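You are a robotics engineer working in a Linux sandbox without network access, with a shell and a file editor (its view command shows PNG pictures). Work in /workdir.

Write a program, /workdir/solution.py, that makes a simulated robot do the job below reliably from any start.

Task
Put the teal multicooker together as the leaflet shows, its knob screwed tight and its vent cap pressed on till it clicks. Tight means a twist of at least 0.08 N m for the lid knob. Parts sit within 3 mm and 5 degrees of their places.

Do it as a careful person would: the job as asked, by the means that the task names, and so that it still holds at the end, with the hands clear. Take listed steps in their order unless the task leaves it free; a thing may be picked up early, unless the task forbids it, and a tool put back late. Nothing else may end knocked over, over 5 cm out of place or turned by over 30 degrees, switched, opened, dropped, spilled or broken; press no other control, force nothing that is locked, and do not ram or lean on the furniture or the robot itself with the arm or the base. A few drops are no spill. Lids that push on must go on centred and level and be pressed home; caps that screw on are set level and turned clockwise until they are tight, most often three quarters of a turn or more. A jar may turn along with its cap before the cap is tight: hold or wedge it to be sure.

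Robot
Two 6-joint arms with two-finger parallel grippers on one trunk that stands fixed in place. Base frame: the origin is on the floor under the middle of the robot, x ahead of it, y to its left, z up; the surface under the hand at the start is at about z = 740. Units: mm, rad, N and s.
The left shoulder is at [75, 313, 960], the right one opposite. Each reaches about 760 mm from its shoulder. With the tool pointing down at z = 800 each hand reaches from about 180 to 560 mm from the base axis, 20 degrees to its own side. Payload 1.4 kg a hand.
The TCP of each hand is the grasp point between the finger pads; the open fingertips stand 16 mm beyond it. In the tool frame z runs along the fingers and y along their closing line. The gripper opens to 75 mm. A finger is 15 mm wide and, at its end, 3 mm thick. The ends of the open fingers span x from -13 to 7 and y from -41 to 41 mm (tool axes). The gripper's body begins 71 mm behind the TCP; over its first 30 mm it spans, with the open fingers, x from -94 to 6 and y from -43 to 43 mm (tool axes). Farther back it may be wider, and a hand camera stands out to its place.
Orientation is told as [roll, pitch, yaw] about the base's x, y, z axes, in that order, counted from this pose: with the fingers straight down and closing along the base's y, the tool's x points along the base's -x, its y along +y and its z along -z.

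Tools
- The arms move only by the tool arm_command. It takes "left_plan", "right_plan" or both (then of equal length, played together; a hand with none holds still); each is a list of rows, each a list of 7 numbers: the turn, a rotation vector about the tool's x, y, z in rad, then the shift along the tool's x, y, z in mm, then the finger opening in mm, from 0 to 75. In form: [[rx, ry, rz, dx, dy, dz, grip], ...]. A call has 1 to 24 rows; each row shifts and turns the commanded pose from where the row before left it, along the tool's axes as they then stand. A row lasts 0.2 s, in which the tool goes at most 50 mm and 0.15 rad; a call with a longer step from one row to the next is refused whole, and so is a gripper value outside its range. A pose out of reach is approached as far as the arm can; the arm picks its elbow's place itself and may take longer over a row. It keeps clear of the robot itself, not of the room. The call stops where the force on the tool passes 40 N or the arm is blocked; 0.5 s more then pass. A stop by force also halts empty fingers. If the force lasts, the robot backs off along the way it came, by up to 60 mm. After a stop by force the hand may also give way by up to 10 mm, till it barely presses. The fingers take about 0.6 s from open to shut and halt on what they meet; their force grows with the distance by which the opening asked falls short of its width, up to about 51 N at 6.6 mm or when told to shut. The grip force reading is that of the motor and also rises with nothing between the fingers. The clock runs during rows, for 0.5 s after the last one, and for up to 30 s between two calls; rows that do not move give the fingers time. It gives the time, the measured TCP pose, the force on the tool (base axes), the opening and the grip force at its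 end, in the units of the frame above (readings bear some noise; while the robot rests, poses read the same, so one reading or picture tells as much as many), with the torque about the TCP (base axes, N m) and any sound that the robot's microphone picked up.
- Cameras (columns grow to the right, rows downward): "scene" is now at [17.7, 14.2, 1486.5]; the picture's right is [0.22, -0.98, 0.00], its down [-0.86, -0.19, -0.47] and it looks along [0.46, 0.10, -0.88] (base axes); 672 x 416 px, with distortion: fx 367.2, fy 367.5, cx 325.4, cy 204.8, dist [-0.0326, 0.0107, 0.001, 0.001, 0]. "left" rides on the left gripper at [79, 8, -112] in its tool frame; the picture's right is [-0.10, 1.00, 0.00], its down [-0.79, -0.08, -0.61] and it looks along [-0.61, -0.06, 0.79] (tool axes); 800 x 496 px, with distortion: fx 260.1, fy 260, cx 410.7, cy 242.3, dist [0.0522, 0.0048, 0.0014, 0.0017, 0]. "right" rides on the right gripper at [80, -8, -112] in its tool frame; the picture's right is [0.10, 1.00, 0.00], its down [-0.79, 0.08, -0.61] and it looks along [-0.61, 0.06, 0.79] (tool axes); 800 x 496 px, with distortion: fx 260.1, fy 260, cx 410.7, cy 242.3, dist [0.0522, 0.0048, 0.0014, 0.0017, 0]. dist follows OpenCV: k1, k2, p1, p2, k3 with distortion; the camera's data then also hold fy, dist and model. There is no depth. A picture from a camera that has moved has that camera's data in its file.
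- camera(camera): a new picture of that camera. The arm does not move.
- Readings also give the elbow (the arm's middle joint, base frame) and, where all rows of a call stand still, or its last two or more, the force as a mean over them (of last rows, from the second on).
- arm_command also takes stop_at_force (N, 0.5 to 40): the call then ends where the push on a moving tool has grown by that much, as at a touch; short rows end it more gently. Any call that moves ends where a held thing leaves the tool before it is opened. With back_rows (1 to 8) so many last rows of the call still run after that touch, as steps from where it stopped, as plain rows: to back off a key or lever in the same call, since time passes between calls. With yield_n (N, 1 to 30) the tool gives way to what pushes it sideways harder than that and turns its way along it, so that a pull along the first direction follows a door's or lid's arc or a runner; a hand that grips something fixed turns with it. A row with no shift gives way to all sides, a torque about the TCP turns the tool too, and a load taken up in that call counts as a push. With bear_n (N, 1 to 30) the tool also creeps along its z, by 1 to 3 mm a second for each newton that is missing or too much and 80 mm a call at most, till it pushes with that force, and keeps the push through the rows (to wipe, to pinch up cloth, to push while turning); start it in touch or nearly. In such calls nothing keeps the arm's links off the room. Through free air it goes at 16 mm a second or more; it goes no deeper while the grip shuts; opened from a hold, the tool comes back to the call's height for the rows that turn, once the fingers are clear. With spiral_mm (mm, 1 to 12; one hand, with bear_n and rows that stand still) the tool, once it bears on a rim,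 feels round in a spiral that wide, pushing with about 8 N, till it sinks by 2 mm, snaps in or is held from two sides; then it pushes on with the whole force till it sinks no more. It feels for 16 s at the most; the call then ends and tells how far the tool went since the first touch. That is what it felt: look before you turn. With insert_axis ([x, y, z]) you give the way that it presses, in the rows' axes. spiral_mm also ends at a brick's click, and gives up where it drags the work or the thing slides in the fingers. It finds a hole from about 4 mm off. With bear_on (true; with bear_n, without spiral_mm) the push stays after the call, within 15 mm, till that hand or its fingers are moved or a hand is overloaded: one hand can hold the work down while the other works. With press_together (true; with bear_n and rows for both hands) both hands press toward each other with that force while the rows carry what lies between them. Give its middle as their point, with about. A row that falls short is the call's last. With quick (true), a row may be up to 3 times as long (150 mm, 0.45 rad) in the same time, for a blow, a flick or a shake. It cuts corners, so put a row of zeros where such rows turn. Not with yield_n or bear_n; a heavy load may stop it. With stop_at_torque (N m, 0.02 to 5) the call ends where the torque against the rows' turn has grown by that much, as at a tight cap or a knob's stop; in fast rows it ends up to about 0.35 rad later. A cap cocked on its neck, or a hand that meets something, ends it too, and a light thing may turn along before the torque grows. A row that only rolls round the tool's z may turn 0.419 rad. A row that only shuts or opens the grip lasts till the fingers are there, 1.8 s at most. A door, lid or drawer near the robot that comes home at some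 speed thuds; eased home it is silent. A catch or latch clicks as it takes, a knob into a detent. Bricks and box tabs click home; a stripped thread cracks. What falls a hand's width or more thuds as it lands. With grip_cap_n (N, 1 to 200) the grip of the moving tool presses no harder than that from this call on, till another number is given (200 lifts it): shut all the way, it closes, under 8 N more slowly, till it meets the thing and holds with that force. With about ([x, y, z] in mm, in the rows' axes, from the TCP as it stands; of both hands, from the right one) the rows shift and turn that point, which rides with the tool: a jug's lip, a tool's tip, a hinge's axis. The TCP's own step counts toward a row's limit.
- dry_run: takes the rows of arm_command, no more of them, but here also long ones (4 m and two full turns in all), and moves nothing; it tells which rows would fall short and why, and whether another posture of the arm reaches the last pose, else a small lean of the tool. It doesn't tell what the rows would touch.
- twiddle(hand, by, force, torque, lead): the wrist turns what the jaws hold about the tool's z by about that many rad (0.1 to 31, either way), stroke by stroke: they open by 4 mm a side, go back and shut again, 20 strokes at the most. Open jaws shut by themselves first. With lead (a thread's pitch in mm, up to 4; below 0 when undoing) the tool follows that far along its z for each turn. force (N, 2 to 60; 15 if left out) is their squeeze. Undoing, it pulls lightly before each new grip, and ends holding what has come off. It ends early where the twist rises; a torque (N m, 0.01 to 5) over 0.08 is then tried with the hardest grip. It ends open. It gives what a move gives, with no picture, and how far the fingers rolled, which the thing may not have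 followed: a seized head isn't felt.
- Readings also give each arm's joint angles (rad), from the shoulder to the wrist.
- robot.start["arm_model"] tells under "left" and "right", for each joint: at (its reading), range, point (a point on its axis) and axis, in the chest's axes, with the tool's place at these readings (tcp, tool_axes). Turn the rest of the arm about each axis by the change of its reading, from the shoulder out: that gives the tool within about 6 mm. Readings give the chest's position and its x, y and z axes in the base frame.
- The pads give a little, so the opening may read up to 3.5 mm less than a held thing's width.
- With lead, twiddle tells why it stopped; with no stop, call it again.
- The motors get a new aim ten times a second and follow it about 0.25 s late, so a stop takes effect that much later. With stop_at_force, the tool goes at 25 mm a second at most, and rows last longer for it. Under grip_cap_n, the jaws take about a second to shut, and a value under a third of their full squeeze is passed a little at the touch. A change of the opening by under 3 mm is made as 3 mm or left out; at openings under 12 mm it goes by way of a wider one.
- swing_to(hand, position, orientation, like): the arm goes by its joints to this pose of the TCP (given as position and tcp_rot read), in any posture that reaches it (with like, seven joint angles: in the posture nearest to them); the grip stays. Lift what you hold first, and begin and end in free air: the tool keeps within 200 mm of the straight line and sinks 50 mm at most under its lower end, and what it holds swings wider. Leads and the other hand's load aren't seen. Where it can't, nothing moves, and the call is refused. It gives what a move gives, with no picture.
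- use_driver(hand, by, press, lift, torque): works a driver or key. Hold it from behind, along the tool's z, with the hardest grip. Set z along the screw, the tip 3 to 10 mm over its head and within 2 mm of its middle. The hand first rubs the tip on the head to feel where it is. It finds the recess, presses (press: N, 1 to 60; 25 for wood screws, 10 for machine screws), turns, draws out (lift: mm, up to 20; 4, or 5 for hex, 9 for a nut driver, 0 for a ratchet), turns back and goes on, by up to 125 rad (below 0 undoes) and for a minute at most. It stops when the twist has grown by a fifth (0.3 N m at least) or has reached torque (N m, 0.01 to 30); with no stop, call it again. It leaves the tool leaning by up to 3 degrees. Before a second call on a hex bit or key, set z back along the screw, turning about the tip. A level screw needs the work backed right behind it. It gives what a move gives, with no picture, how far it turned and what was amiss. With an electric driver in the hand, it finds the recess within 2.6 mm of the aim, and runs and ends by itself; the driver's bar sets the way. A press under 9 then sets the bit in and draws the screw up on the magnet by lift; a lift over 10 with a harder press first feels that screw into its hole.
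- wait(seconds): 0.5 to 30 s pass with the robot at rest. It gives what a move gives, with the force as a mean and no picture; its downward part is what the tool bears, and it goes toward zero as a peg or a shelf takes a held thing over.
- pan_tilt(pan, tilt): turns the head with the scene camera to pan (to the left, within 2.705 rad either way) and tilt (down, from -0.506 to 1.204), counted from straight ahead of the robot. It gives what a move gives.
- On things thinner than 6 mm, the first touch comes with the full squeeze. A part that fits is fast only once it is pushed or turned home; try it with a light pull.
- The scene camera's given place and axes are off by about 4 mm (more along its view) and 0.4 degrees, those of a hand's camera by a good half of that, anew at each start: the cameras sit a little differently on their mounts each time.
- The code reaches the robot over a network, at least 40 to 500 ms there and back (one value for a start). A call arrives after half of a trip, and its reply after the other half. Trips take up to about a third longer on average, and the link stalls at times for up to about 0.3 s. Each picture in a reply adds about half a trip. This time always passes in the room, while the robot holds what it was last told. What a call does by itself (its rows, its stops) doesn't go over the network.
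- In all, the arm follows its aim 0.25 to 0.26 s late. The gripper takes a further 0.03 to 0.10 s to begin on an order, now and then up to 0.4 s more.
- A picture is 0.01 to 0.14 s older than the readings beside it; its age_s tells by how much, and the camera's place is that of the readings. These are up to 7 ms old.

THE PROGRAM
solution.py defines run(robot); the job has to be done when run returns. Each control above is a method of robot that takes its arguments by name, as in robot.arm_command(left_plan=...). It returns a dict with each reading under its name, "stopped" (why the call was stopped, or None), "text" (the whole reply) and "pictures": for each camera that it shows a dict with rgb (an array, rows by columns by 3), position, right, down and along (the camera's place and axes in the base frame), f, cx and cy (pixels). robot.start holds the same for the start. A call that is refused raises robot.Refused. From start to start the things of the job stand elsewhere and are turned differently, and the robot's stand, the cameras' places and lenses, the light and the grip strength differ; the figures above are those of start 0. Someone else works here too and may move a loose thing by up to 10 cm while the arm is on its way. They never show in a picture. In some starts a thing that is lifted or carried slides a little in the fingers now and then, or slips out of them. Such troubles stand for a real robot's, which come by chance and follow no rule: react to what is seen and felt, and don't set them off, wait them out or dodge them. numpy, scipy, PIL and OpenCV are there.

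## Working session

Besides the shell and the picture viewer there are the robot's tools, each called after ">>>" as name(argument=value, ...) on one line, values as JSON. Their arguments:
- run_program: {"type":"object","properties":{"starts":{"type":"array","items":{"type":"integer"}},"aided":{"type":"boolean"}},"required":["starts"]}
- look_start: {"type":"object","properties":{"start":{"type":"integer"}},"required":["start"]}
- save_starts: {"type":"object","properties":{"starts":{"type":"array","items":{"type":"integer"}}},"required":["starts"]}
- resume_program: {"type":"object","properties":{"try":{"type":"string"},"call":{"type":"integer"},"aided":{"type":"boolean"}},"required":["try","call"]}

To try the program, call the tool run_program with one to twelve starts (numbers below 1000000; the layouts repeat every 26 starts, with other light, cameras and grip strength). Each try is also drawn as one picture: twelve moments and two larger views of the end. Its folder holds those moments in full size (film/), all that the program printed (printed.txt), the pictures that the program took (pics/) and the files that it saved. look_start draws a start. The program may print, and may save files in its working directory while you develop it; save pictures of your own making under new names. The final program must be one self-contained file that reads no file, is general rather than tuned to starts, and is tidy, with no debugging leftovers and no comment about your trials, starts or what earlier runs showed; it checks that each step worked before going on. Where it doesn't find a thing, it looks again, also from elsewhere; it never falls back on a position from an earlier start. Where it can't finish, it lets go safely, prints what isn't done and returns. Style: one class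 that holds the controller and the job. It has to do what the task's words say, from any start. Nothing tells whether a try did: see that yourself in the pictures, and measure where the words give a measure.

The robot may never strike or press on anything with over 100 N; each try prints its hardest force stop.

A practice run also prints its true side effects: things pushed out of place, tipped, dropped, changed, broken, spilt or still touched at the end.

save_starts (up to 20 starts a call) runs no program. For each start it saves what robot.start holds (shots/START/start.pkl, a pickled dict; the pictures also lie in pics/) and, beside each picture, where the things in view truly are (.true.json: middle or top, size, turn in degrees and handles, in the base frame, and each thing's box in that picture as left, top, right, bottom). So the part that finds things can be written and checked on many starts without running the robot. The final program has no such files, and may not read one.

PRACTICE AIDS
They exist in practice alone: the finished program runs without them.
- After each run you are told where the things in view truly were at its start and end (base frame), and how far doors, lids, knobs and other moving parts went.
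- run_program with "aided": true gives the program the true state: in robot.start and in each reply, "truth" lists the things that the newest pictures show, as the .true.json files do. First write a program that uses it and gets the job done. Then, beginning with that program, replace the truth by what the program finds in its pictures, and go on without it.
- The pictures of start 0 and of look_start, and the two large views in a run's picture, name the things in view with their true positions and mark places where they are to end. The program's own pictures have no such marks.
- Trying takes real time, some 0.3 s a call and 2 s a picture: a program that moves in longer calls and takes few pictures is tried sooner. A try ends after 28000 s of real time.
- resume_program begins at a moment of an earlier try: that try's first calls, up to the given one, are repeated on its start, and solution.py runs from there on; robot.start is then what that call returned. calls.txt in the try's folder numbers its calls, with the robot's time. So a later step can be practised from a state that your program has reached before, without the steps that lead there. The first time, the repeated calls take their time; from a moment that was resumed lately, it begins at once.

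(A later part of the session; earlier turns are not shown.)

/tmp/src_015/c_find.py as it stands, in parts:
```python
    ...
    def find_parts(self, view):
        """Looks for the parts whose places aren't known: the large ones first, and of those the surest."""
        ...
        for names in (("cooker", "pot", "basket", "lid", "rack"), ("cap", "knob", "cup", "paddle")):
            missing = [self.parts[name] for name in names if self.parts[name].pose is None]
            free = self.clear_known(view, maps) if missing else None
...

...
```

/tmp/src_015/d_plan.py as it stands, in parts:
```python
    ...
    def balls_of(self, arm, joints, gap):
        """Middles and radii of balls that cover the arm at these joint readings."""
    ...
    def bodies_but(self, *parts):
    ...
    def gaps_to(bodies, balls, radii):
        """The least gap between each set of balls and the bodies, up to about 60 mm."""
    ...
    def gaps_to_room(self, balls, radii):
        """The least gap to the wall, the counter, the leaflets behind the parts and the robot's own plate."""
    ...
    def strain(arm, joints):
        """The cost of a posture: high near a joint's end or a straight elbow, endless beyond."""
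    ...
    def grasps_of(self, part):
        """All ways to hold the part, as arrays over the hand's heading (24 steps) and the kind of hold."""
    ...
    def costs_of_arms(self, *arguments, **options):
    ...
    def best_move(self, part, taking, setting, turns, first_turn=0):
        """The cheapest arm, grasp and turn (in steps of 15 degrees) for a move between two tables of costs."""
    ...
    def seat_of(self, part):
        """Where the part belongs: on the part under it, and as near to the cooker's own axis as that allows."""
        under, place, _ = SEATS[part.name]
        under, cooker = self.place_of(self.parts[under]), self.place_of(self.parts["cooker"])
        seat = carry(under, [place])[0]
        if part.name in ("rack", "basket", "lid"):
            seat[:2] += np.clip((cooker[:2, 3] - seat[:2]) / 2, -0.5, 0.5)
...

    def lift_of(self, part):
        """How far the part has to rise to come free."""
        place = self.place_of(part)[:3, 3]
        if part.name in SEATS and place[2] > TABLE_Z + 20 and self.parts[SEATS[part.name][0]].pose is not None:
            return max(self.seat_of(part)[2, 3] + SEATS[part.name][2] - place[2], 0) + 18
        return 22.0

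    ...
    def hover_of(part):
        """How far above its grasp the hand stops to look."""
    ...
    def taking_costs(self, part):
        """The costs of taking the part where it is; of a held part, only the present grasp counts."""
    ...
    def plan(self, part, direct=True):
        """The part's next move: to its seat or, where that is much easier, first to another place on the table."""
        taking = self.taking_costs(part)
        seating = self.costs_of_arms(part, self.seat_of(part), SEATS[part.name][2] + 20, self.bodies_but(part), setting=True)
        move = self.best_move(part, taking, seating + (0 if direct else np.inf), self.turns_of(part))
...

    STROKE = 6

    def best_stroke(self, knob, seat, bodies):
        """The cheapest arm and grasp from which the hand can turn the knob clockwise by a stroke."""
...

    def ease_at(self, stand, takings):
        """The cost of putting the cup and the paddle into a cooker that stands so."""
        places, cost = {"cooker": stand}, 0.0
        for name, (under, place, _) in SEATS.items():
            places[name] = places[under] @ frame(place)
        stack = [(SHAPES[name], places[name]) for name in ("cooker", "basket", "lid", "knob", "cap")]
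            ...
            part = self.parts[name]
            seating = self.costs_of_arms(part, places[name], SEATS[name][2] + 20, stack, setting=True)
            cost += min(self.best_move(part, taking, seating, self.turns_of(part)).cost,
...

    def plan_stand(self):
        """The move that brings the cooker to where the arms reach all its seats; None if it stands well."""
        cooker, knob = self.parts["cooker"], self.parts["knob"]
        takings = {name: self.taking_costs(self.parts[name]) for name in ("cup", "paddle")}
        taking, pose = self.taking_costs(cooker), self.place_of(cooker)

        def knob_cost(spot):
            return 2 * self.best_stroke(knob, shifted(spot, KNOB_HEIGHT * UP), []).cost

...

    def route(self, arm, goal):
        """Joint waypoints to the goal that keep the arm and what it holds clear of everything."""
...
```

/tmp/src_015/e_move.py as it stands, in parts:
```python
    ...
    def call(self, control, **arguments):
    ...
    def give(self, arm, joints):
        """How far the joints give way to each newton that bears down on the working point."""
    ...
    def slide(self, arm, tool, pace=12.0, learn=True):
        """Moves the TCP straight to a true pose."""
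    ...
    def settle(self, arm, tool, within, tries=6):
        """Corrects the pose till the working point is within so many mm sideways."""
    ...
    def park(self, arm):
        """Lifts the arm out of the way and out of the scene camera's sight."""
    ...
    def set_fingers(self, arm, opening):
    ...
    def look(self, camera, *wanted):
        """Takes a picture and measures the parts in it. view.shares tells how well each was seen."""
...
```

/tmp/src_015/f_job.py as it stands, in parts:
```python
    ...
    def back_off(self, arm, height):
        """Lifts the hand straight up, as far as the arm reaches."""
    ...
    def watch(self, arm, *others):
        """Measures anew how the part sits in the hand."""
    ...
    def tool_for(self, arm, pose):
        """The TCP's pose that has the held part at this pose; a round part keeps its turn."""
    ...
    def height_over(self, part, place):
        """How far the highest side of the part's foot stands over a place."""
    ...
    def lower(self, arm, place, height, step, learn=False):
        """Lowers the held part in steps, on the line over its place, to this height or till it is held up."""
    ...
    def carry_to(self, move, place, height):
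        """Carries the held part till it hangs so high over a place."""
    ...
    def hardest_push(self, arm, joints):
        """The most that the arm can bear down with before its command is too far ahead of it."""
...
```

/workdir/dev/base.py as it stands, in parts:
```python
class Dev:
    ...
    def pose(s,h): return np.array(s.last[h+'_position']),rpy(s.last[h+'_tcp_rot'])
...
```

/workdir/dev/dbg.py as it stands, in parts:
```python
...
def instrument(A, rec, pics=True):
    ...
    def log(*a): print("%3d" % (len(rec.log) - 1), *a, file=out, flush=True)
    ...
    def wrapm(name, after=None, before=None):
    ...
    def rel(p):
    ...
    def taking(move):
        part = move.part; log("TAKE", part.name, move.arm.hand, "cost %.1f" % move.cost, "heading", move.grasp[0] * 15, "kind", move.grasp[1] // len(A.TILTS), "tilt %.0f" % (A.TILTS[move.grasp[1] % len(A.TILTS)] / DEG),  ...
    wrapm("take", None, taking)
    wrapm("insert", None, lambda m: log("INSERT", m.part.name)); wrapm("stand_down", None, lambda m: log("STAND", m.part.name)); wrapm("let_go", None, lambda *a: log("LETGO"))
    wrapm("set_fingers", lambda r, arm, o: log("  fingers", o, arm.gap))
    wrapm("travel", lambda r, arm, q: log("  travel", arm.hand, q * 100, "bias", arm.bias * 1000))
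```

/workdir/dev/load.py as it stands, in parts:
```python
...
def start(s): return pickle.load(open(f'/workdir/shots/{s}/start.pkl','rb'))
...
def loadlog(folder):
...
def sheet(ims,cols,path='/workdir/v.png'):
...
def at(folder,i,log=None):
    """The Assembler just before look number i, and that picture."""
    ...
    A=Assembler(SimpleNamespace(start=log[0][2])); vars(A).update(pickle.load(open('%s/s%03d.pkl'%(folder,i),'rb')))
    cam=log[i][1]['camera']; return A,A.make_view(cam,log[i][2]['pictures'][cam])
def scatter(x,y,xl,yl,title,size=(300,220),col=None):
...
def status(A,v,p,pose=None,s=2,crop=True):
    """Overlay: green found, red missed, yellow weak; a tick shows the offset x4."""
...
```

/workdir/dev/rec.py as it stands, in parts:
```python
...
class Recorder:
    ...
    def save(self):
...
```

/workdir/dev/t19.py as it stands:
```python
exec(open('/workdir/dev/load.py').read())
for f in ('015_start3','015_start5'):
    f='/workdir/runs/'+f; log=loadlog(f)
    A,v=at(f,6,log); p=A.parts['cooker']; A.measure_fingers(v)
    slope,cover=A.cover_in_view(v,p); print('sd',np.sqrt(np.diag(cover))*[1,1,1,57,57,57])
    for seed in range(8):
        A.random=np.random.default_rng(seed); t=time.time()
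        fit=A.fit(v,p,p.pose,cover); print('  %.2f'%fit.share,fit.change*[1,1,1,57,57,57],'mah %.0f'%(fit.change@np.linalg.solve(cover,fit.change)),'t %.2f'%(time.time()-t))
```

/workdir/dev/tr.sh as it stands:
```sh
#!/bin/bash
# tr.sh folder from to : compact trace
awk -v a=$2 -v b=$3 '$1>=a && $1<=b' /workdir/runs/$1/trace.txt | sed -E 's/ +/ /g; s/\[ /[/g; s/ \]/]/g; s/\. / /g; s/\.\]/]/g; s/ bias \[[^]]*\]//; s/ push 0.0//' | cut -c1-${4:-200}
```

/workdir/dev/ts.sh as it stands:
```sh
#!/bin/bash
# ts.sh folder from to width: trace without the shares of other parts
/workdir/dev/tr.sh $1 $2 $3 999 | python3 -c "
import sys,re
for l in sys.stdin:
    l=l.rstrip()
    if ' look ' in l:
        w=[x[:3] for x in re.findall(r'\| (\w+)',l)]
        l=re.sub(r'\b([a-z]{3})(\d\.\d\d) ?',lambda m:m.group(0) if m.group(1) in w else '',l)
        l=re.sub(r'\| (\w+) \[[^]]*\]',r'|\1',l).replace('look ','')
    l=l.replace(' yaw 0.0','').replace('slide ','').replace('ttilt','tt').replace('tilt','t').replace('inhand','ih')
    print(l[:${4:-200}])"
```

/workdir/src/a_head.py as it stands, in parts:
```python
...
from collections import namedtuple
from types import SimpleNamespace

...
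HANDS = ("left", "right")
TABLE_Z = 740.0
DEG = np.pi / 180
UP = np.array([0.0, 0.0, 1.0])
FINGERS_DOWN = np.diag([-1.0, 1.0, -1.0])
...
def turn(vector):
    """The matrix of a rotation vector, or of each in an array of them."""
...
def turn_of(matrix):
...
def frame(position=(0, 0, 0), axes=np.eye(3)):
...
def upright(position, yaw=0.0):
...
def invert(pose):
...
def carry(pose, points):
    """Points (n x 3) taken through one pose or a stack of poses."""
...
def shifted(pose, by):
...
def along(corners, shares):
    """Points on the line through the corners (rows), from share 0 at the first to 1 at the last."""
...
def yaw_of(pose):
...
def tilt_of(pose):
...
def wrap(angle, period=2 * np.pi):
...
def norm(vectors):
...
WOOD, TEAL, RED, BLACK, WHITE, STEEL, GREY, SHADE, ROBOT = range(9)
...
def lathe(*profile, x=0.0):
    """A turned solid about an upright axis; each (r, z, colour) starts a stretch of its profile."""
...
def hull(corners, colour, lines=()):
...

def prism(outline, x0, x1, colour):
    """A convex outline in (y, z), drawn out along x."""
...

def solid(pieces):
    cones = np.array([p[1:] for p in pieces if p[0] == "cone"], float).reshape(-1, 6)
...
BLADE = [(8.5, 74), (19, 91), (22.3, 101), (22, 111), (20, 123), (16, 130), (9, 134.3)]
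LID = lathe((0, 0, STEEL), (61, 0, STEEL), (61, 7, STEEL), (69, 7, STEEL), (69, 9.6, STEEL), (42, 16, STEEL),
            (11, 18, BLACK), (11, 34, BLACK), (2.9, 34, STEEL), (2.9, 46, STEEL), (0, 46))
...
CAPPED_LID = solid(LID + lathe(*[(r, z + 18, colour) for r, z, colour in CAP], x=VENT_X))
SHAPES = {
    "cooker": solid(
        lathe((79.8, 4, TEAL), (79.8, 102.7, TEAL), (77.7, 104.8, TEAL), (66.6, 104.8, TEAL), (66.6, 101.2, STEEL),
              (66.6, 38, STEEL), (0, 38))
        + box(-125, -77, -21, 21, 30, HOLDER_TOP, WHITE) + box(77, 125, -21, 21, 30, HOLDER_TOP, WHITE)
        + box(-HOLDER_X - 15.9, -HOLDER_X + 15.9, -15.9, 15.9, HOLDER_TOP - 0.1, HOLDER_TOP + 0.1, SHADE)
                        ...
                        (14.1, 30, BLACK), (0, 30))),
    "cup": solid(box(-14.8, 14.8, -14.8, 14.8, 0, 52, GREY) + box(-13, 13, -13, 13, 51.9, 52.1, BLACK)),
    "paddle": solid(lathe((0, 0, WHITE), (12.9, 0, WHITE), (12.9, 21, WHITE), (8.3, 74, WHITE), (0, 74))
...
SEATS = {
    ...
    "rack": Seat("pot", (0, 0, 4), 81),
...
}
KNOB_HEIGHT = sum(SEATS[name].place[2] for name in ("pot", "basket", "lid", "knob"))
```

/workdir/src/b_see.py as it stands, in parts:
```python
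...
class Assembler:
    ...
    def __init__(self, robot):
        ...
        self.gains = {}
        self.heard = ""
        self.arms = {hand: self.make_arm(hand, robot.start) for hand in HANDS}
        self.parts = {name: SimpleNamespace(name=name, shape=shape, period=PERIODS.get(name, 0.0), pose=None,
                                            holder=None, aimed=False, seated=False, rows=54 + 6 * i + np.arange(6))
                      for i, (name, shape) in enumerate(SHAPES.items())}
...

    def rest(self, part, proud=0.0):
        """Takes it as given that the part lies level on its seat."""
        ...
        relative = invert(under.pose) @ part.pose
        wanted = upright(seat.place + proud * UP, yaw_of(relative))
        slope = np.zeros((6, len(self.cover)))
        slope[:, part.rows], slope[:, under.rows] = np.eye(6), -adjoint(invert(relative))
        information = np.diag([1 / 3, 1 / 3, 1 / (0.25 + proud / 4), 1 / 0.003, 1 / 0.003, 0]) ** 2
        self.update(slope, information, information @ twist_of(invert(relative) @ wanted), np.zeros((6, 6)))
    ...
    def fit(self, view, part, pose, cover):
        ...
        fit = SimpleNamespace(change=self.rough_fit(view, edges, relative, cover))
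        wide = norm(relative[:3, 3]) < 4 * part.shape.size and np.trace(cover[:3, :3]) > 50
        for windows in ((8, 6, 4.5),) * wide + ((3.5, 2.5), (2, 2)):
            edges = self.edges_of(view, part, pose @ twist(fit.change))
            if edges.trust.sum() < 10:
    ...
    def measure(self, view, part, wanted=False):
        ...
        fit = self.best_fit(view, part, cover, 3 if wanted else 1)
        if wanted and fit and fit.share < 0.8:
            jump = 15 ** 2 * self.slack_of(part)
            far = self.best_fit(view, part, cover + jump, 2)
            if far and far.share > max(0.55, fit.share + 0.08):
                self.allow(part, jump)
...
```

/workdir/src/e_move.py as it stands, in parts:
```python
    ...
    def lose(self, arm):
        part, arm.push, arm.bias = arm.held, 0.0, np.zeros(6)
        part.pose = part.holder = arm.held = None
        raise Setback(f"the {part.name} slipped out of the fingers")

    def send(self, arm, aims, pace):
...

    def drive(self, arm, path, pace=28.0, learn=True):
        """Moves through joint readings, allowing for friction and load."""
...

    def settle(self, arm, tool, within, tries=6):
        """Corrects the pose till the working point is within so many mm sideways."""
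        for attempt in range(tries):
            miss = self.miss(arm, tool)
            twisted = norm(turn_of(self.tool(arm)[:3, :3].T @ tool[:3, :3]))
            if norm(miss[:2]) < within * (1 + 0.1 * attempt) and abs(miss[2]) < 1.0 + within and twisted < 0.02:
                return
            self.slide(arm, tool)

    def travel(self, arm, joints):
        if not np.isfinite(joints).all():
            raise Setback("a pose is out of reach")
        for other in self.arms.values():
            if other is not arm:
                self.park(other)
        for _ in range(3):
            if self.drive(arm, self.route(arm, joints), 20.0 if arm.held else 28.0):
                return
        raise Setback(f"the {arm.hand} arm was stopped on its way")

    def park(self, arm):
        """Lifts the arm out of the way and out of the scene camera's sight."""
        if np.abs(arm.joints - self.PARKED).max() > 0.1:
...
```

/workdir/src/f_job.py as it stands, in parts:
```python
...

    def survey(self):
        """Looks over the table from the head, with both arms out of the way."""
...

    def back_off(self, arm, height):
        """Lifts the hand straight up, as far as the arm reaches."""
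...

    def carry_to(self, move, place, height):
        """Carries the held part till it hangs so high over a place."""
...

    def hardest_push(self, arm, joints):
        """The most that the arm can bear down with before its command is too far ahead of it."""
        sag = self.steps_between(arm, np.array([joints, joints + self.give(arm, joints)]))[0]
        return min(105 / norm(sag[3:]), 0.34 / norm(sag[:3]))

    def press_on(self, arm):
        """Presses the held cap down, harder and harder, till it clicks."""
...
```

```bash
cd /workdir; python3 - <<'E'
s=open('src/b_see.py').read()
s=s.replace('''        wide = norm(relative[:3, 3]) < 4 * part.shape.size and np.trace(cover[:3, :3]) > 50
        for windows in ((8, 6, 4.5),) * wide + ((3.5, 2.5), (2, 2)):
''','''        wide = norm(relative[:3, 3]) < 4 * part.shape.size and np.trace(cover[:3, :3]) > 50
        for windows in ((8, 6, 4.5), (3.5, 2.5), (2, 2))[0 if wide else 1:]:
''')
open('src/b_see.py','w').write(s)
s=open('dev/load.py').read()
s=s.replace("    cam=log[i][1]['camera']; return","    for q in A.parts.values(): q.shape=CAPPED_LID if q.name=='lid' and q.shape.cones[-1,-1]==RED else SHAPES[q.name]\n    cam=log[i][1]['camera']; return")
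open('dev/load.py','w').write(s)
E
python3 dev/t19.py
```

```text
sd [14.7 16.5  7.4  2.   2.4  3.1]
  0.84 [ -5.3 -15.    2.7  -2.2  -0.5   2.5] mah 2 t 0.18
  0.85 [ -5.3 -15.    2.7  -2.2  -0.5   2.5] mah 2 t 0.17
  0.85 [ -5.3 -15.    2.7  -2.2  -0.5   2.5] mah 2 t 0.15
  0.85 [ -5.3 -15.    2.7  -2.2  -0.5   2.5] mah 2 t 0.15
  0.84 [ -5.3 -15.    2.7  -2.2  -0.5   2.5] mah 2 t 0.16
  0.84 [ -5.3 -15.    2.7  -2.2  -0.5   2.5] mah 2 t 0.16
  0.85 [ -5.3 -15.    2.7  -2.2  -0.5   2.5] mah 2 t 0.16
  0.84 [ -5.3 -15.    2.7  -2.2  -0.5   2.5] mah 2 t 0.16
sd [11.6 11.7  6.8  2.2  2.2  3.1]
  0.88 [ 6.3  3.7  0.2 -1.4 -0.6  0.7] mah 2 t 0.14
  0.87 [ 6.3  3.7  0.2 -1.4 -0.6  0.7] mah 2 t 0.14
  0.88 [ 6.3  3.7  0.2 -1.4 -0.6  0.7] mah 2 t 0.14
  0.88 [ 6.3  3.7  0.2 -1.4 -0.6  0.7] mah 2 t 0.14
  0.87 [ 6.3  3.7  0.2 -1.4 -0.6  0.7] mah 2 t 0.14
  0.88 [ 6.3  3.7  0.2 -1.4 -0.6  0.7] mah 2 t 0.14
  0.88 [ 6.3  3.7  0.2 -1.4 -0.6  0.7] mah 2 t 0.14
  0.88 [ 6.3  3.7  0.2 -1.4 -0.6  0.7] mah 2 t 0.14
```

```bash
cd /workdir; dev/ts.sh 015_start3 446 482 170 | grep -v "r miss"; cat > dev/t21.py <<'E'
exec(open('/workdir/dev/load.py').read())
f='/workdir/runs/015_start3'; log=loadlog(f); ims=[]
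for i in range(452,470):
    if log[i][0]!='camera': continue
    A,v=at(f,i,log); p=A.parts['cup']
    if not p.holder: continue
    A.allow(p,A.slack_of(p)); slope,cover=A.cover_in_view(v,p)
    near=A.best_fit(v,p,cover,3); fars=[A.best_fit(v,p,cover+225*A.slack_of(p),2) for _ in range(4)]
    print(i,'near %.2f'%near.share,near.change*[1,1,1,57,57,57],*['| %.2f %s'%(x.share,x.change*[1,1,1,57,57,57]) for x in fars])
    ims.append(cv2.resize(status(A,v,p,near.pose,4),None,fx=.6,fy=.6,interpolation=cv2.INTER_AREA))
sheet(ims[:6],3)
E
python3 dev/t21.py
```

```text
446 right cup0.72 |cup ERR [0.5 6.8 0] tt 0 dyaw 1
449 right cup0.72 |cup ERR [0.2 7.1 0] tt 0 dyaw 0
452 right cup0.77 |cup ERR [0.2 7 0] tt 0 dyaw 0
454 fingers 0 28.9
455 right cup0.80 |cup ih [26.3 -0.3 41.2] [0.8 -0.1 0.2] ERR [0.6 6.4 0.5] tt 0 dyaw -0
458 right cup0.88 |cup ih [26.3 -0.3 41.2] [0.8 -0 0.1] ERR [0.2 6.4 0.9] tt 1 dyaw -1
458 INSERT cup
459 travel right [69.2 24.2 213.4 9.3 164 -7.6]
460 right coo0.66 cup0.87 |cup off [-1.8 4.2 51.1] t 0.5 yaw -0.1 ih [26.4 -0.2 41] [0.8 0.1 0.1] ERR [1.1 5.2 0.4] tt 1 dyaw -1 |cooker ERR [0 5.3 2.6] tt 0 dyaw 0
463 right coo0.72 cup0.74 |cup off [0.6 0.8 36.6] t 0.2 yaw -0.3 ih [26.7 -0.1 40.9] [0.7 0.4 0.2] ERR [0.9 5.7 0.9] tt 1 dyaw -1 |cooker ERR [0.1 5.2 2.6] tt 0 dyaw 0
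470 right coo0.78 cup0.91 |cup off [1.4 0.2 26] t 0.2 yaw -0.0 ih [26.9 -0.1 40.8] [0.7 0.6 0] ERR [0.5 6 0.2] tt 2 dyaw -1 |cooker ERR [-0.1 5.2 2.6] tt 0 dyaw 0
473 right coo0.66 cup0.83 |cup off [-7.8 -8.3 30.5] t 13.3 yaw 0.7 ih [35.7 -0.1 35.8] [-0 13.6 -0.2] ERR [-2.5 3.8 -1] tt 1 dyaw 0 |cooker ERR [-0.2 5.3 2.6] tt 0 dyaw 0
477 right coo0.65 cup0.85 |cup off [-0.2 0.1 21.1] t 0.3 yaw -0.2 ih [35.5 -0.3 35.8] [0.2 13.5 -0.1] ERR [-1.5 2.6 -2.7] tt 14 dyaw 0 |cooker ERR [-0.4 3.7 2.7] tt 0 dya
478 LETGO
480 fingers 41.9 42.2
482 right cup0.25 |cup off [2.4 2.2 22.5] t 1.5 yaw -0.1 ERR [6.4 11.4 10.8] tt 53 dyaw 0
482 TAKE paddle left cost 4.0 heading 270 kind 0 t 24 spot None yaw 0 t 164
455 near 0.80 [ 1.   0.6  0.3 -0.5  0.  -0.6] | 0.80 [ 2.6  0.7  0.6 -0.2 -1.6 -1.4] | 0.77 [ 1.3  0.8  0.1 -0.3  0.4  0. ] | 0.77 [ 3.   0.7  0.6 -0.3 -1.7 -1.6] | 0.78 [ 1.7  0.9  0.4 -0.2 -0.4  0.1]
458 near 0.88 [ 0.1  0.   0.  -0.1  0.1  0. ] | 0.88 [ 0.3  0.1 -0.4 -0.1  0.8 -0.1] | 0.87 [ 0.3  0.3 -0.3  0.1  0.6  0.6] | 0.88 [ 0.2  0.  -0.2 -0.1  0.5 -0. ] | 0.87 [ 0.3  0.3 -0.3  0.1  0.6  0.6]
460 near 0.86 [-0.7  0.1  0.2  0.   0.2 -0. ] | 0.86 [-0.7  0.2  0.1  0.2  0.4  0.1] | 0.88 [-1.   0.   0.1  0.   0.4  0. ] | 0.88 [-0.9  0.1  0.1  0.1  0.4  0. ] | 0.89 [-1.1 -0.   0.2 -0.1  0.4  0.1]
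463 near 0.75 [-0.6 -0.   0.1 -0.   0.2  0.1] | 0.76 [-2.1 -0.4  0.2 -0.4  0.7  0.5] | 0.76 [-2.1 -0.4  0.2 -0.5  0.7  0.5] | 0.76 [-2.1 -0.4  0.2 -0.4  0.7  0.5] | 0.77 [-3.  -0.4 -0.1 -0.4  1.9  0.8]
```

View /workdir/v.png

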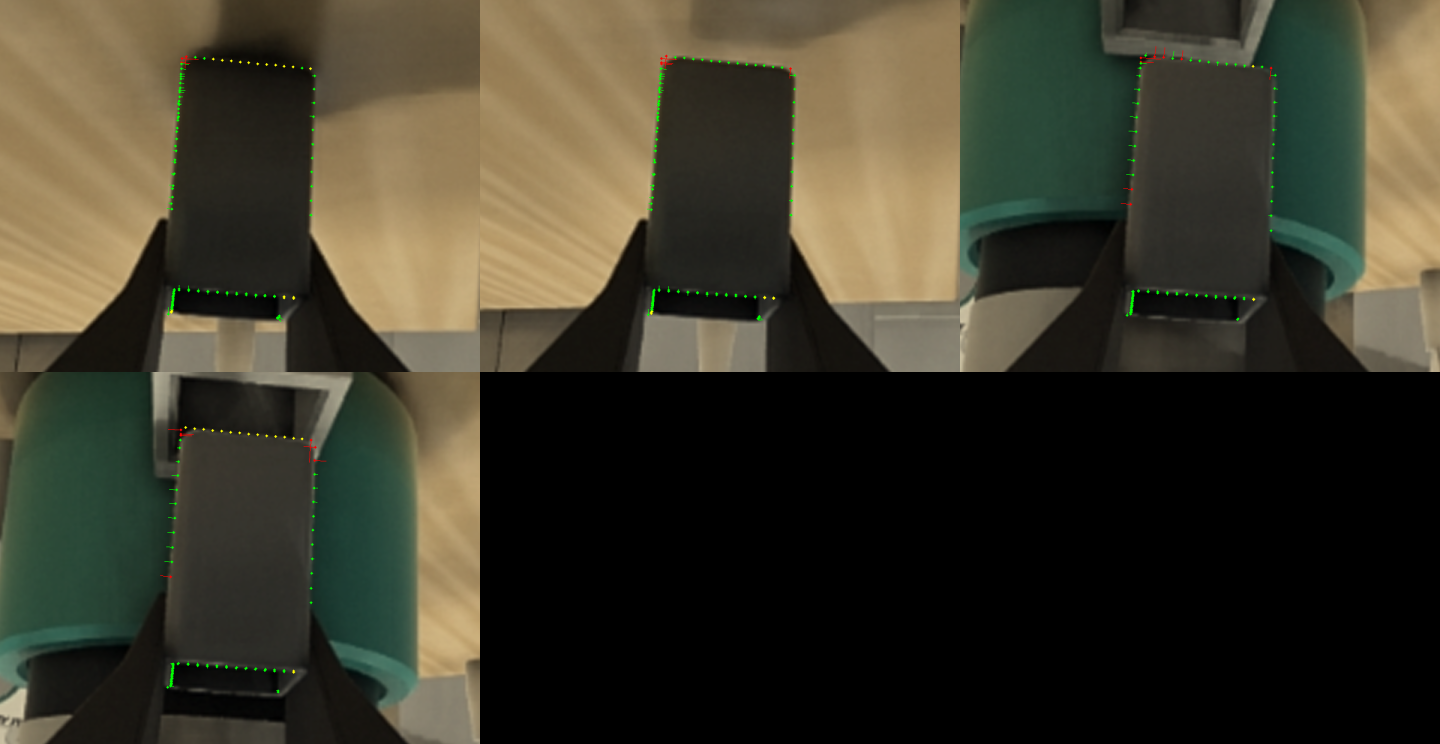

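```bash
cd /workdir; cat > dev/ed.py <<'E'
def sub(path, old, new, count=1):
    path='/workdir/src/'+path if '/' not in path else path
    s=open(path).read()
    assert old in s, (path, old[:70])
    open(path,'w').write(s.replace(old,new,count))
def cut(path, first, last, new):
    """Replaces from the text `first` up to (not including) the text `last` (None: the end)."""
    path='/workdir/src/'+path if '/' not in path else path
    s=open(path).read(); a=s.index(first); b=len(s) if last is None else s.index(last,a+1)
    open(path,'w').write(s[:a]+new+s[b:])
E
python3 - <<'E'
exec(open('/workdir/dev/ed.py').read())
sub('b_see.py','''        if wanted and fit and fit.share < 0.8:''','''        if wanted and fit and fit.share < 0.75:''')
sub('b_see.py','''fit.share + 0.08):''','''fit.share + 0.12):''')
sub('b_see.py','''holder=None, aimed=False, seated=False, rows=54 + 6 * i + np.arange(6))''','''holder=None, aimed=False, seated=False, merged=False,
                                            rows=54 + 6 * i + np.arange(6))''')
cut('a_head.py','def prism(','def solid(','''def prism(outline, low, high, colour, axis=0):
    """A convex outline, drawn out along an axis."""
    ends = [[np.insert(np.array(corner, float), axis, level) for corner in outline] for level in (low, high)]
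    lines = [(end[i - 1], end[i]) for end in ends for i in range(len(outline))]
    return hull(ends[0] + ends[1], colour, lines + (list(zip(*ends)) if len(outline) <= 8 else []))


def box(x0, x1, y0, y1, z0, z1, colour):
    return prism([(y0, z0), (y1, z0), (y1, z1), (y0, z1)], x0, x1, colour)


''')
sub('a_head.py','''    "cup": solid(box(-14.8, 14.8, -14.8, 14.8, 0, 52, GREY) + box(-13, 13, -13, 13, 51.9, 52.1, BLACK)),''',
'''    "cup": solid(prism(CUP + [(-x, -y) for x, y in CUP], 0, 52, GREY, axis=2) + box(-13, 13, -13, 13, 51.9, 52.1, BLACK)),''')
sub('a_head.py','''LID = lathe(''','''CUP = [(14.9, -13.3), (14.9, 13.3), (13.3, 14.9), (-13.3, 14.9)]
LID = lathe(''')

# ---- planning
P='d_plan.py'
sub(P,'''        under, place, _ = SEATS[part.name]
        under, cooker = self.place_of(self.parts[under]), self.place_of(self.parts["cooker"])
        seat = carry(under, [place])[0]
''','''        under, cooker = (self.place_of(self.parts[name]) for name in (SEATS[part.name].under, "cooker"))
        seat = carry(under, [SEATS[part.name].place])[0]
''')
sub(P,'''self.parts[SEATS[part.name][0]].pose is not None:
            return max(self.seat_of(part)[2, 3] + SEATS[part.name][2] - place[2], 0) + 18''','''self.parts[SEATS[part.name].under].pose is not None:
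            return max(self.seat_of(part)[2, 3] + SEATS[part.name].entry - place[2], 0) + 18''')
sub(P,"SEATS[part.name][2] + 20","SEATS[part.name].entry + 20")
sub(P,"SEATS[name][2] + 20","SEATS[name].entry + 20")
sub(P,'''        for name, (under, place, _) in SEATS.items():
            places[name] = places[under] @ frame(place)''','''        for name, seat in SEATS.items():
            places[name] = places[seat.under] @ frame(seat.place)''')
cut(P,"    STROKE = 6","    def ease_at(",'''    def plan_stroke(self, seat, bodies, turns):
        """The arm and grasp that turn the knob best by one of these turns (in steps of 15 degrees)."""
        knob = self.parts["knob"]
        costs, moves = self.costs_of_arms(knob, seat, 25, bodies), []
        for steps in turns:
            swept = np.mean([np.roll(costs, -step, 1) for step in range(min(steps, 0), max(steps, 0) + 1)], 0)
            moves.append(self.best_move(knob, swept + 30 / max(abs(steps), 1), np.zeros_like(costs), [steps]))
        return min(moves, key=lambda move: move.cost)

    def plan_press(self, cap):
        """The arm and grasp that can press the cap down hardest."""
        costs = self.taking_costs(cap)
        for table, arm in zip(costs, self.arms.values()):
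            joints = self.joints_to_reach(arm, cap.pose @ self.grasps_of(cap).tools[np.isfinite(table)])
            table[np.isfinite(table)] += np.maximum(34 - self.hardest_push(arm, joints), 0) / 2 if len(joints) else 0
        return self.best_move(cap, costs, np.zeros_like(costs), [0])

''')
sub(P,"return 2 * self.best_stroke(knob, shifted(spot, KNOB_HEIGHT * UP), []).cost","return 2 * self.plan_stroke(shifted(spot, KNOB_HEIGHT * UP), [], (-4, -6, -9)).cost")
sub(P,'''        cooker, knob = self.parts["cooker"], self.parts["knob"]
''','''        cooker = self.parts["cooker"]
''')
cut(P,"    def route(",None,'''    def way_cost(self, arm, path, bodies):
        """The cost of a way through joint readings: its length, its nearness to things, the held part's tilt."""
        joints = along(path, np.linspace(0, 1, 49))
        tools = self.true_links(arm, joints)[:, 5]
        lengths = norm(np.diff(tools[:, :3, 3], axis=0)) + 80 * norm(np.diff(joints, axis=0))
        balls, radii = self.balls_of(arm, joints, max(arm.gap, arm.opening))
        risk = 0.0
        if arm.held:
            places = tools @ arm.held.pose
            tilts = np.arccos(np.minimum(places[:, 2, 2], 1))
            risk += ((tilts.max() - max(tilts[0], tilts[-1])) / (15 * DEG)) ** 2
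            balls = np.concatenate([balls, carry(places, arm.held.shape.corners[::2])], 1)
            radii = np.r_[radii, np.zeros(balls.shape[1] - len(radii))]
        gaps = np.minimum.reduce([self.gaps_to(bodies, balls, radii), self.gaps_to_room(balls, radii) + 10,
                                  (balls[..., 2] - radii - TABLE_Z).min(1)])
        risk += lengths @ np.exp((22 - gaps[1:]) / 8) / 30 + 20 * max(0, min(gaps[0], gaps[-1], 15) - 2 - gaps.min())
        return lengths.sum() / 100 + risk, risk

    def route(self, arm, goal):
        """Joint waypoints to the goal, by way of a point over each end, that keep clear of everything."""
        bodies, ends = self.bodies_but(), np.array([arm.joints, goal])
        tools, offsets, best = self.true_links(arm, ends)[:, 5], np.zeros((2, 3)), ends
        cost, risk = self.way_cost(arm, ends, bodies)
        for attempt in range(240):
            if risk < 0.3 + attempt / 40 and (attempt >= 25 or best is ends):
                break
            fresh = self.random.uniform([-60, -60, 0], [60, 60, 260], (2, 3)) * self.random.uniform(0, 1.2, (2, 1))
            changed = offsets + self.random.normal(0, [25, 25, 40], (2, 3))
            tried = np.where(self.random.random((2, 1)) < 0.3, offsets, changed if attempt % 2 else fresh)
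            vias = self.joints_to_reach(arm, frame(tried) @ tools)
            vias[:, 3:] = np.clip(vias[:, 3:], arm.limits[3:, 0] + 0.1, arm.limits[3:, 1] - 0.1)
            if np.isfinite(self.strain(arm, vias)).all():
                path = np.vstack([ends[0], vias, ends[1]])
                new_cost, new_risk = self.way_cost(arm, path, bodies)
                if new_cost < cost:
                    cost, risk, offsets, best = new_cost, new_risk, tried, path
        return best[1:]
''')

# ---- moving
M='e_move.py'
sub(M,'''        part.pose = part.holder = arm.held = None
''','''        part.pose = part.holder = arm.held = None
        self.searched = False
''')
sub('b_see.py','''        self.heard = ""
''','''        self.heard = ""
        self.searched = False
''')
cut(M,"    def settle(","    def park(",'''    def settle(self, arm, tool, within, tries=6):
        """Corrects the pose till the working point is within so many mm sideways."""
        for attempt in range(tries):
            miss = self.miss(arm, tool)
            twisted = norm(turn_of(self.tool(arm)[:3, :3].T @ tool[:3, :3]))
            if norm(miss[:2]) < within * (1 + 0.1 * attempt) and abs(miss[2]) < 1.0 + within and twisted < 0.02:
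                return
            if attempt >= 2 and norm(miss) > 12 or not self.slide(arm, tool):
                raise Setback(f"the {arm.hand} hand is held up")

    def travel(self, arm, joints):
        """Moves through free air to these joint readings, with the other arm out of the way."""
        if not np.isfinite(joints).all():
            raise Setback("a pose is out of reach")
        for other in self.arms.values():
            if other is not arm:
                self.park(other)
        arrived = self.drive(arm, self.route(arm, joints), 20.0 if arm.held else 28.0)
        if not arrived or norm(self.miss(arm, self.true_links(arm, joints)[5])) > 30:
            raise Setback(f"the {arm.hand} arm was stopped on its way")

''')
sub(M,'''    def drive(self, arm, path''','''    def hardest_push(self, arm, joints):
        """The most that the arm can bear down with before its command is too far ahead of it."""
        sag = self.links_at(arm, joints + self.give(arm, joints))[..., 5, :3, :] - self.links_at(arm, joints)[..., 5, :3, :]
        return np.minimum(105 / norm(sag[..., 3]), 0.48 / norm(norm(sag[..., :3])))

    def drive(self, arm, path''')

# ---- the job
J='f_job.py'
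cut(J,"    def survey(","    def back_off(",'''    LOOKOUTS = [(heading, reach) for reach in (440, 330) for heading in (0, 35, -25)]

    def missing(self):
        return [part for part in self.parts.values() if part.pose is None and not part.merged]

    def forget(self, part):
        part.pose, self.searched = None, False

    def survey(self, *needed):
        """Looks over the table from the head and, for parts that it misses, from the hands."""
        for arm in self.arms.values():
            self.park(arm)
        view = self.look("scene")
        for name, share in view.shares.items():
            if share is not None and share < 0.4 and not self.parts[name].seated:
                self.forget(self.parts[name])
        self.find_parts(view)
        for (heading, reach), (arm, inward) in itertools.product(self.LOOKOUTS, zip(self.arms.values(), (-1, 1))):
            if not self.missing() or self.searched and all(part.pose is not None for part in needed):
                break
            lookout = upright(arm.base * [1, 1, 0], inward * heading * DEG) @ frame(
                (reach, 0, TABLE_Z + 290), turn((0, -20 * DEG, 0)) @ FINGERS_DOWN)
            if not arm.held:
                self.travel(arm, self.joints_to_reach(arm, lookout))
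                self.find_parts(self.look(arm.hand))
        self.searched = True
        for part in needed:
            if part.pose is None:
                raise Setback(f"the {part.name} can't be found")

    def grasp(self, move, hover=None):
        """Closes the fingers on the part. False if it turns out to stand otherwise than was planned for."""
        if not np.isfinite(move.cost):
            raise Setback(f"no hand reaches the {move.part.name}")
        part, arm, grasps = move.part, move.arm, self.grasps_of(move.part)
        grip, grasp, planned = grasps.grips[move.grasp[1]], grasps.tools[move.grasp], part.pose
        rises = [hover, 0.0] if hover else [self.hover_of(part), self.hover_of(part) - 24, 0.0]
        arm.opening = grip.opening
        self.travel(arm, self.joints_to_reach(arm, shifted(planned @ grasp, rises[0] * UP)))
        for rise in rises:
            if rise < rises[0]:
                self.settle(arm, shifted(part.pose @ grasp, rise * UP), 1.5)
            view = self.look(arm.hand, part)
            share = view.shares[part.name]
            if (share or 0) < 0.5 and (rise or share is not None):
                if not part.seated:
                    self.forget(part)
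                raise Setback(f"the {part.name} isn't where it was")
            for other in (part, self.parts["lid"]) if part.seated else (part,):
                if not other.aimed:
                    self.measure_yaw(view, other)
            if abs(wrap(yaw_of(part.pose) - yaw_of(planned))) > 12 * DEG:
                self.back_off(arm, rises[0] - rise)
                return False
        self.settle(arm, part.pose @ grasp, 1.0)
        self.grip(arm, part, grip)
        return True

    def take(self, move):
        """Grasps the part and lifts it. False if that has to be planned anew."""
        part, arm = move.part, move.arm
        if part.holder:
            return True
        if not self.grasp(move):
            return False
        arm.push, part.seated = WEIGHTS.get(part.name, 0.0), False
        self.settle(arm, shifted(self.tool(arm), self.lift_of(part) * UP), 3.0, 3)
        self.watch(arm)
        return True

''')
cut(J,"    def carry_to(",None,'''    def carry_to(self, move, place):
        """Carries the held part to a place, turned as the move has it."""
        self.travel(move.arm, self.joints_to_reach(move.arm, place @ upright((0, 0, 0), move.yaw) @ invert(move.part.pose)))
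        self.allow(move.part, 4 * self.slack_of(move.part))

    def stand_down(self, move):
        """Stands the held part on the table."""
        arm, spot = move.arm, move.spot @ upright((0, 0, 0), move.yaw)
        self.carry_to(move, shifted(move.spot, 20 * UP))
        self.watch(arm)
        self.settle(arm, self.tool_for(arm, shifted(spot, 8 * UP)), 3.0)
        self.lower(arm, spot, -6.0, 4.0)
        self.release(arm)
        move.part.pose = upright((*move.part.pose[:2, 3], TABLE_Z), yaw_of(move.part.pose))
        self.put(move.part, move.part.pose, 4.0, yaw=3 * DEG)
        self.back_off(arm, self.hover_of(move.part) - 10)
        self.look(arm.hand, move.part)

    def insert(self, move):
        """Brings the held part into the rim or onto the pin that takes it; where it is held up, tries beside."""
        part, arm, seat, cooker = move.part, move.arm, SEATS[move.part.name], self.parts["cooker"]
        around = (cooker, self.parts[seat.under])
        outward = 0.12 * (self.seat_of(part) - cooker.pose)[:3, 3] * [1, 1, 0]
        self.carry_to(move, shifted(self.seat_of(part), outward + (seat.entry + 20) * UP))
        shares = self.watch(arm, *around).shares
        if max(shares[other.name] or 0 for other in around) < 0.45:
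            raise Setback(f"the {seat.under} isn't where it was")
        for attempt in range(10):
            aside = 0.6 * np.sqrt(max(attempt - 1, 0)) * np.array([np.cos(2.4 * attempt), np.sin(2.4 * attempt), 0])
            arm.push = WEIGHTS.get(part.name, 0.0)
            self.settle(arm, self.tool_for(arm, shifted(self.seat_of(part), aside + (seat.entry + 8) * UP)), 2.0)
            self.watch(arm, *around)
            if self.enter(arm, shifted(self.seat_of(part), aside)):
                return self.leave_seated(arm)
        raise Setback(f"the {part.name} doesn't go in")

    def enter(self, arm, place):
        """Lowers the held part from over its seat. False where it is held up on the way."""
        part, seat = arm.held, SEATS[arm.held.name]
        self.lower(arm, place, seat.entry + 3, 3.0, learn=True)
        self.settle(arm, self.tool_for(arm, shifted(place, (seat.entry + 2.5) * UP)), 0.6, 9)
        inside = max(seat.entry - 7, 2.5)
        self.lower(arm, place, inside, 10.0)
        if self.height_over(part, place) > seat.entry - 3.5:
            self.bear_down(arm, self.tool_for(arm, shifted(place, inside * UP)), 2.0)
        if self.height_over(part, place) > seat.entry - 2.5:
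            return False
        arm.push = 0.0
        if part.name in ("rack", "basket"):
            self.lower(arm, place, 4.0, 20.0, learn=True)
            self.settle(arm, self.tool_for(arm, shifted(place, 3 * UP)), 1.0, 4)
        self.lower(arm, place, seat.proud - 5, 15.0)
        if self.height_over(part, place) > seat.proud + 1.5:
            self.bear_down(arm, self.tool_for(arm, shifted(place, (seat.proud - 5) * UP)), 2.5)
        self.bear_down(arm, self.tool(arm), 0.0)
        self.watch(arm, self.parts["cooker"])
        return self.height_over(part, self.seat_of(part)) < seat.proud + 3

    def release(self, arm):
        """Eases the arm's push and opens the fingers."""
        if arm.push:
            self.bear_down(arm, self.tool(arm), 0.0)
        self.set_fingers(arm, max(arm.width + 13, 18))
        self.hand_over(arm.held, None)

    def leave_seated(self, arm, rise=None):
        """Lets go of the part on its seat, and checks from above that it stays there."""
        part, seat = arm.held, SEATS[arm.held.name]
        self.release(arm)
        self.loosen(self.parts[seat.under], 0.5 * (seat.under != "cooker"))
        self.loosen(part, 1.0, tilt=3 * DEG, yaw=1.5 * DEG, rise=3.0)
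        self.rest(part, seat.proud)
        part.seated = True
        self.back_off(arm, rise or self.hover_of(part) - 10)
        view = self.look(arm.hand, self.parts["cooker"], self.parts[seat.under], part)
        self.check_seat(view, part)
        return view

    def check_seat(self, view, part):
        """Makes sure that no pose off its seat fits the part's picture clearly better."""
        if view.shares[part.name] is not None and view.shares[part.name] < 0.7:
            spread = np.diag([4, 4, 6, 7 * DEG, 7 * DEG, 3 * DEG * bool(part.period)]) ** 2
            fit = self.best_fit(view, part, self.cover_in_view(view, part)[1] + spread, 4)
            if fit and fit.share > max(0.6, view.shares[part.name] + 0.15):
                self.put(part, fit.pose, 2.0, tilt=2 * DEG, yaw=2 * DEG, rise=2.0)
                if tilt_of(fit.pose) > 3 * DEG or fit.pose[2, 3] - self.seat_of(part)[2, 3] > SEATS[part.name].proud + 2.5:
                    part.seated = False
                    raise Setback(f"the {part.name} isn't down in its place")
            elif view.shares[part.name] < 0.3:
                part.seated = False
                self.forget(part)
                raise Setback(f"the {part.name} didn't stay in its place")

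    def bear_down(self, arm, tool, force):
        """Pushes the held part down with this force, the TCP being at about this pose."""
        arm.push = -force
        return self.slide(arm, tool, 8.0, learn=False)

    # ------------------------------------------------------------- the job
    # Each step is repeated till it returns True.

    def stand_cooker(self):
        """Stands the cooker where the arms reach all its seats."""
        cooker = self.parts["cooker"]
        self.survey(cooker)
        move = self.plan_stand()
        if move.spot is not None:
            if not self.take(move):
                return False
            self.stand_down(move)
        return True

    def install(self, part):
        """Makes the next move that brings the part to its seat."""
        self.survey(self.parts["cooker"], part)
        if not part.seated:
            move = self.plan(part)
            if self.take(move):
                self.heard = ""
                self.insert(move) if move.spot is None else self.stand_down(move)
        return part.seated

    def press_cap(self):
        """Presses the cap down, harder and harder, till it clicks."""
        cap, lid = self.parts["cap"], self.parts["lid"]
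        if not cap.seated:
            self.install(cap)
            return False
        move = self.plan_press(cap)
        if not self.clicked() and self.grasp(move, hover=25):
            arm, tool = move.arm, self.tool(move.arm)
            for force in np.arange(4, min(self.hardest_push(arm, arm.joints), 34), 2.5):
                if self.clicked() or not self.bear_down(arm, tool, force):
                    break
            self.bear_down(arm, tool, 0.0)
            self.leave_seated(arm)
        if self.clicked():
            cap.pose, cap.merged, lid.shape = None, True, CAPPED_LID
        return cap.merged

    def clicked(self):
        return "snap" in self.heard or "click" in self.heard

    def turn_knob(self, turns, force):
        """One stroke on the knob under this push. Returns how far the lid went along, or None if it wasn't seen."""
        knob, lid = self.parts["knob"], self.parts["lid"]
        move = self.plan_stroke(upright(knob.pose[:3, 3], yaw_of(knob.pose)), self.bodies_but(knob), turns)
        if not self.grasp(move, hover=25):
            return None
        arm, before = move.arm, yaw_of(lid.pose)
        place = upright(self.place_of(knob)[:3, 3], yaw_of(self.place_of(knob)))
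        self.bear_down(arm, self.tool(arm), force)
        turned = place @ upright((0, 0, 0), np.linspace(0, move.yaw, 16))
        self.drive(arm, self.joints_to_reach(arm, turned @ invert(knob.pose)), 22.0, learn=False)
        self.log("TURNED %.0f" % (move.yaw / DEG), "lag", (self.joints_to_reach(arm, turned[-1] @ invert(knob.pose)) - arm.joints) * 1000, self.robot.log[-1][2][arm.hand + "_torque"], self.heard)
        lid.aimed = False
        view = self.leave_seated(arm, 25)
        self.measure_yaw(view, lid)
        return wrap(yaw_of(lid.pose) - before) if lid.aimed else None

    def screw_knob(self):
        for stroke in range(16):
            went = self.turn_knob(range(-4, -12, -1), 6.0)
            T = self.T; self.log("AFTER", went and went / DEG, self.rel(self.parts["knob"]), self.rel(self.parts["lid"]), "true", *[(T[n]["foot_top_z"][0], T[n].get("yaw")) for n in ("knob", "lid", "basket", "pot", "cooker") if n in T])
            if went and went < -10 * DEG:
                return True

    def steps(self):
        """The job's steps in the leaflet's order, each with the words for it."""
        yield "standing the cooker within reach", self.stand_cooker
        for name in SEATS:
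            yield f"putting the {name} in its place", partial(self.install, self.parts[name])
            if name == "cap":
                yield "pressing the cap on", self.press_cap
            if name == "knob":
                yield "screwing the knob tight", self.screw_knob

    def recover(self):
        """Lifts the hands out of whatever they are in."""
        for arm in self.arms.values():
            if np.abs(arm.joints - self.PARKED).max() > 0.1:
                arm.push = WEIGHTS.get(arm.held.name, 0.0) if arm.held else 0.0
                arm.bias = np.zeros(6)
                if arm.held and arm.held.seated:
                    self.release(arm)
                self.back_off(arm, self.lift_of(arm.held) if arm.held else 30)

    def complete(self, step):
        for _ in range(8):
            try:
                if step():
                    return True
            except Setback as setback:
                print(f"Setback: {setback}.")
                self.recover()
        return False

    def run(self):
        for hand in HANDS:
            self.measure_fingers(self.make_view(hand, self.robot.start["pictures"][hand]))
        self.call("pan_tilt", pan=0.05, tilt=1.0)
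        steps = list(self.steps())
        while steps and self.complete(steps[0][1]):
            steps.pop(0)
        for arm in self.arms.values():
            self.park(arm)
        print("Not done: " + ", ".join(words for words, _ in steps) + "." if steps else "The multicooker is together.")
''')
sub('a_head.py','from types import','from functools import partial\nfrom types import')
sub('c_find.py','''[self.parts[name] for name in names if self.parts[name].pose is None]''','''[part for part in self.missing() if part.name in names]''')
sub(P,'''for name in ("cup", "paddle")}''','''for name in ("cup", "paddle")
                   if self.parts[name].pose is not None}''')
sub('/workdir/dev/dbg.py','''wrapm("take", None, taking)''','''wrapm("grasp", None, lambda m, **k: taking(m))''')
sub('/workdir/dev/dbg.py','''wrapm("let_go", None''','''wrapm("recover", None, lambda: log("RECOVER", sys.exc_info()[1])); wrapm("release", None''')
sub('/workdir/dev/dbg.py','''"spot", None if''','''"spot", None if''')
sub('/workdir/dev/dbg.py','''    wrapm("set_fingers"''','''    wrapm("adopt", lambda r, v, p, f: log("FOUND", v.camera, p.name, p.pose[:3, 3], "tilt %.0f share %.2f" % (tilt_of(p.pose) / DEG, f.share), A.T.get(p.name, {}).get("centre")))
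    wrapm("forget", None, lambda p: log("FORGET", p.name))
    wrapm("set_fingers"''')
E
cat > dev/p10.py <<'E'


def run(robot):
    rec = Recorder(robot)
    A = Assembler(rec); instrument(A, rec)
    try:
        A.run()
    finally:
        rec.save()
E
./mk.sh dev/rec.py dev/dbg.py dev/p10.py; python3 -m pyflakes solution.py 2>&1 | head
```

```text
1791 solution.py
python3.13: No module named pyflakes
```

```bash
cd /workdir; python3 - <<'E'
exec(open('/workdir/dev/ed.py').read())
sub('b_see.py','''    def rest(self, part, proud=0.0):''','''    def rest(self, part):''')
sub('b_see.py','''seat.place + proud * UP''','''seat.place + part.proud * UP''')
sub('b_see.py','''1 / (0.25 + proud / 4)''','''1 / (0.25 + seat.proud / 4)''')
sub('b_see.py','''seated=False, merged=False,''','''seated=False, merged=False, proud=0.0,''')
J='f_job.py'
sub(J,"self.rest(part, seat.proud)","self.rest(part)")
sub(J,'''                return self.leave_seated(arm)
''','''                part.proud = seat.proud
                self.leave_seated(arm)
                return
''')
sub(J,'''        lid.aimed = False
''','''        lid.aimed, knob.proud = False, max(knob.proud - KNOB_PITCH * abs(move.yaw) / (2 * np.pi), 0)
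''')
sub('a_head.py','KNOB_HEIGHT =','KNOB_PITCH = 1.0\nKNOB_HEIGHT =')
E
./mk.sh dev/rec.py dev/dbg.py dev/p10.py
```

```text
1794 solution.py
```

>>> run_program(starts=[5,3], aided=true)

```text
start 5: the program ran to its end; ended at 1714 s after 1453 calls; force stops 0; side effects: rc cup is still touched; picture: runs/016_start5/film.png
truly, at the start (base frame, mm): mini multicooker middle [441.0, -10.0, 792.0], turned 174.0 degrees; inner pot middle [324.0, 348.0, 782.0], turned -74.0 degrees; steam rack middle [532.0, -295.0, 765.0], turned -105.0 degrees; steamer basket middle [520.0, 247.0, 763.0], turned -103.0 degrees; steel lid middle [346.0, -301.0, 763.0], turned -42.0 degrees; drip cup middle [396.0, 189.0, 766.0], turned 121.0 degrees; rice paddle middle [498.0, 371.0, 807.0], turned 46.0 degrees; vent cap middle [554.0, -431.0, 749.0], turned -113.0 degrees; lid knob middle [444.0, -441.0, 755.0], turned 52.0 degrees; rice cooker cord middle [604.0, 638.0, 922.0]
truly, at the end (base frame, mm): mini multicooker middle [329.0, -5.0, 792.0], turned -134.0 degrees; inner pot middle [332.0, -6.0, 822.0], turned -122.0 degrees; steamer basket middle [333.0, -6.0, 870.0], turned -159.0 degrees; steel lid middle [334.0, -6.0, 909.0], turned 68.0 degrees; drip cup middle [359.0, 300.0, 1271.0], turned 88.0 degrees; rice paddle middle [498.0, 371.0, 807.0], turned 46.0 degrees; vent cap middle [350.0, 34.0, 913.0], turned 151.0 degrees; lid knob middle [334.0, -6.0, 935.0], turned -45.0 degrees
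Setback: the cooker isn't where it was.
Setback: the cup doesn't go in.
Setback: the cup doesn't go in.
Setback: the cup doesn't go in.
Setback: the cup doesn't go in.
Setback: the cup doesn't go in.
Setback: the cup doesn't go in.
Setback: the cup doesn't go in.
Setback: the cup doesn't go in.
Not done: putting the cup in its place, putting the paddle in its place.

start 3: the program ran to its end; ended at 852 s after 557 calls; force stops 0; side effects: none; picture: runs/016_start3/film.png
truly, at the start (base frame, mm): mini multicooker middle [525.0, 34.0, 792.0], turned -7.0 degrees; inner pot middle [431.0, 326.0, 782.0], turned 97.0 degrees; steam rack middle [618.0, -186.0, 765.0], turned -41.0 degrees; steamer basket middle [614.0, 289.0, 763.0], turned -124.0 degrees; steel lid middle [441.0, -186.0, 763.0], turned 176.0 degrees; drip cup middle [376.0, 202.0, 766.0], turned 64.0 degrees; rice paddle middle [471.0, 470.0, 807.0], turned 150.0 degrees; vent cap middle [579.0, -347.0, 749.0], turned 103.0 degrees; lid knob middle [523.0, -334.0, 755.0], turned -32.0 degrees
truly, at the end (base frame, mm): mini multicooker middle [417.0, 49.0, 792.0], turned 45.0 degrees; inner pot middle [415.0, 50.0, 822.0], turned 34.0 degrees; steamer basket middle [413.0, 50.0, 870.0], turned 169.0 degrees; steel lid middle [412.0, 50.0, 909.0], turned -5.0 degrees; drip cup middle [342.0, -23.0, 801.0], turned -134.0 degrees; rice paddle middle [490.0, 123.0, 842.0], turned 43.0 degrees; vent cap middle [455.0, 46.0, 913.0], turned 114.0 degrees; lid knob middle [412.0, 50.0, 935.0], turned -37.0 degrees
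Setback: the paddle isn't where it was.
The multicooker is together.
```

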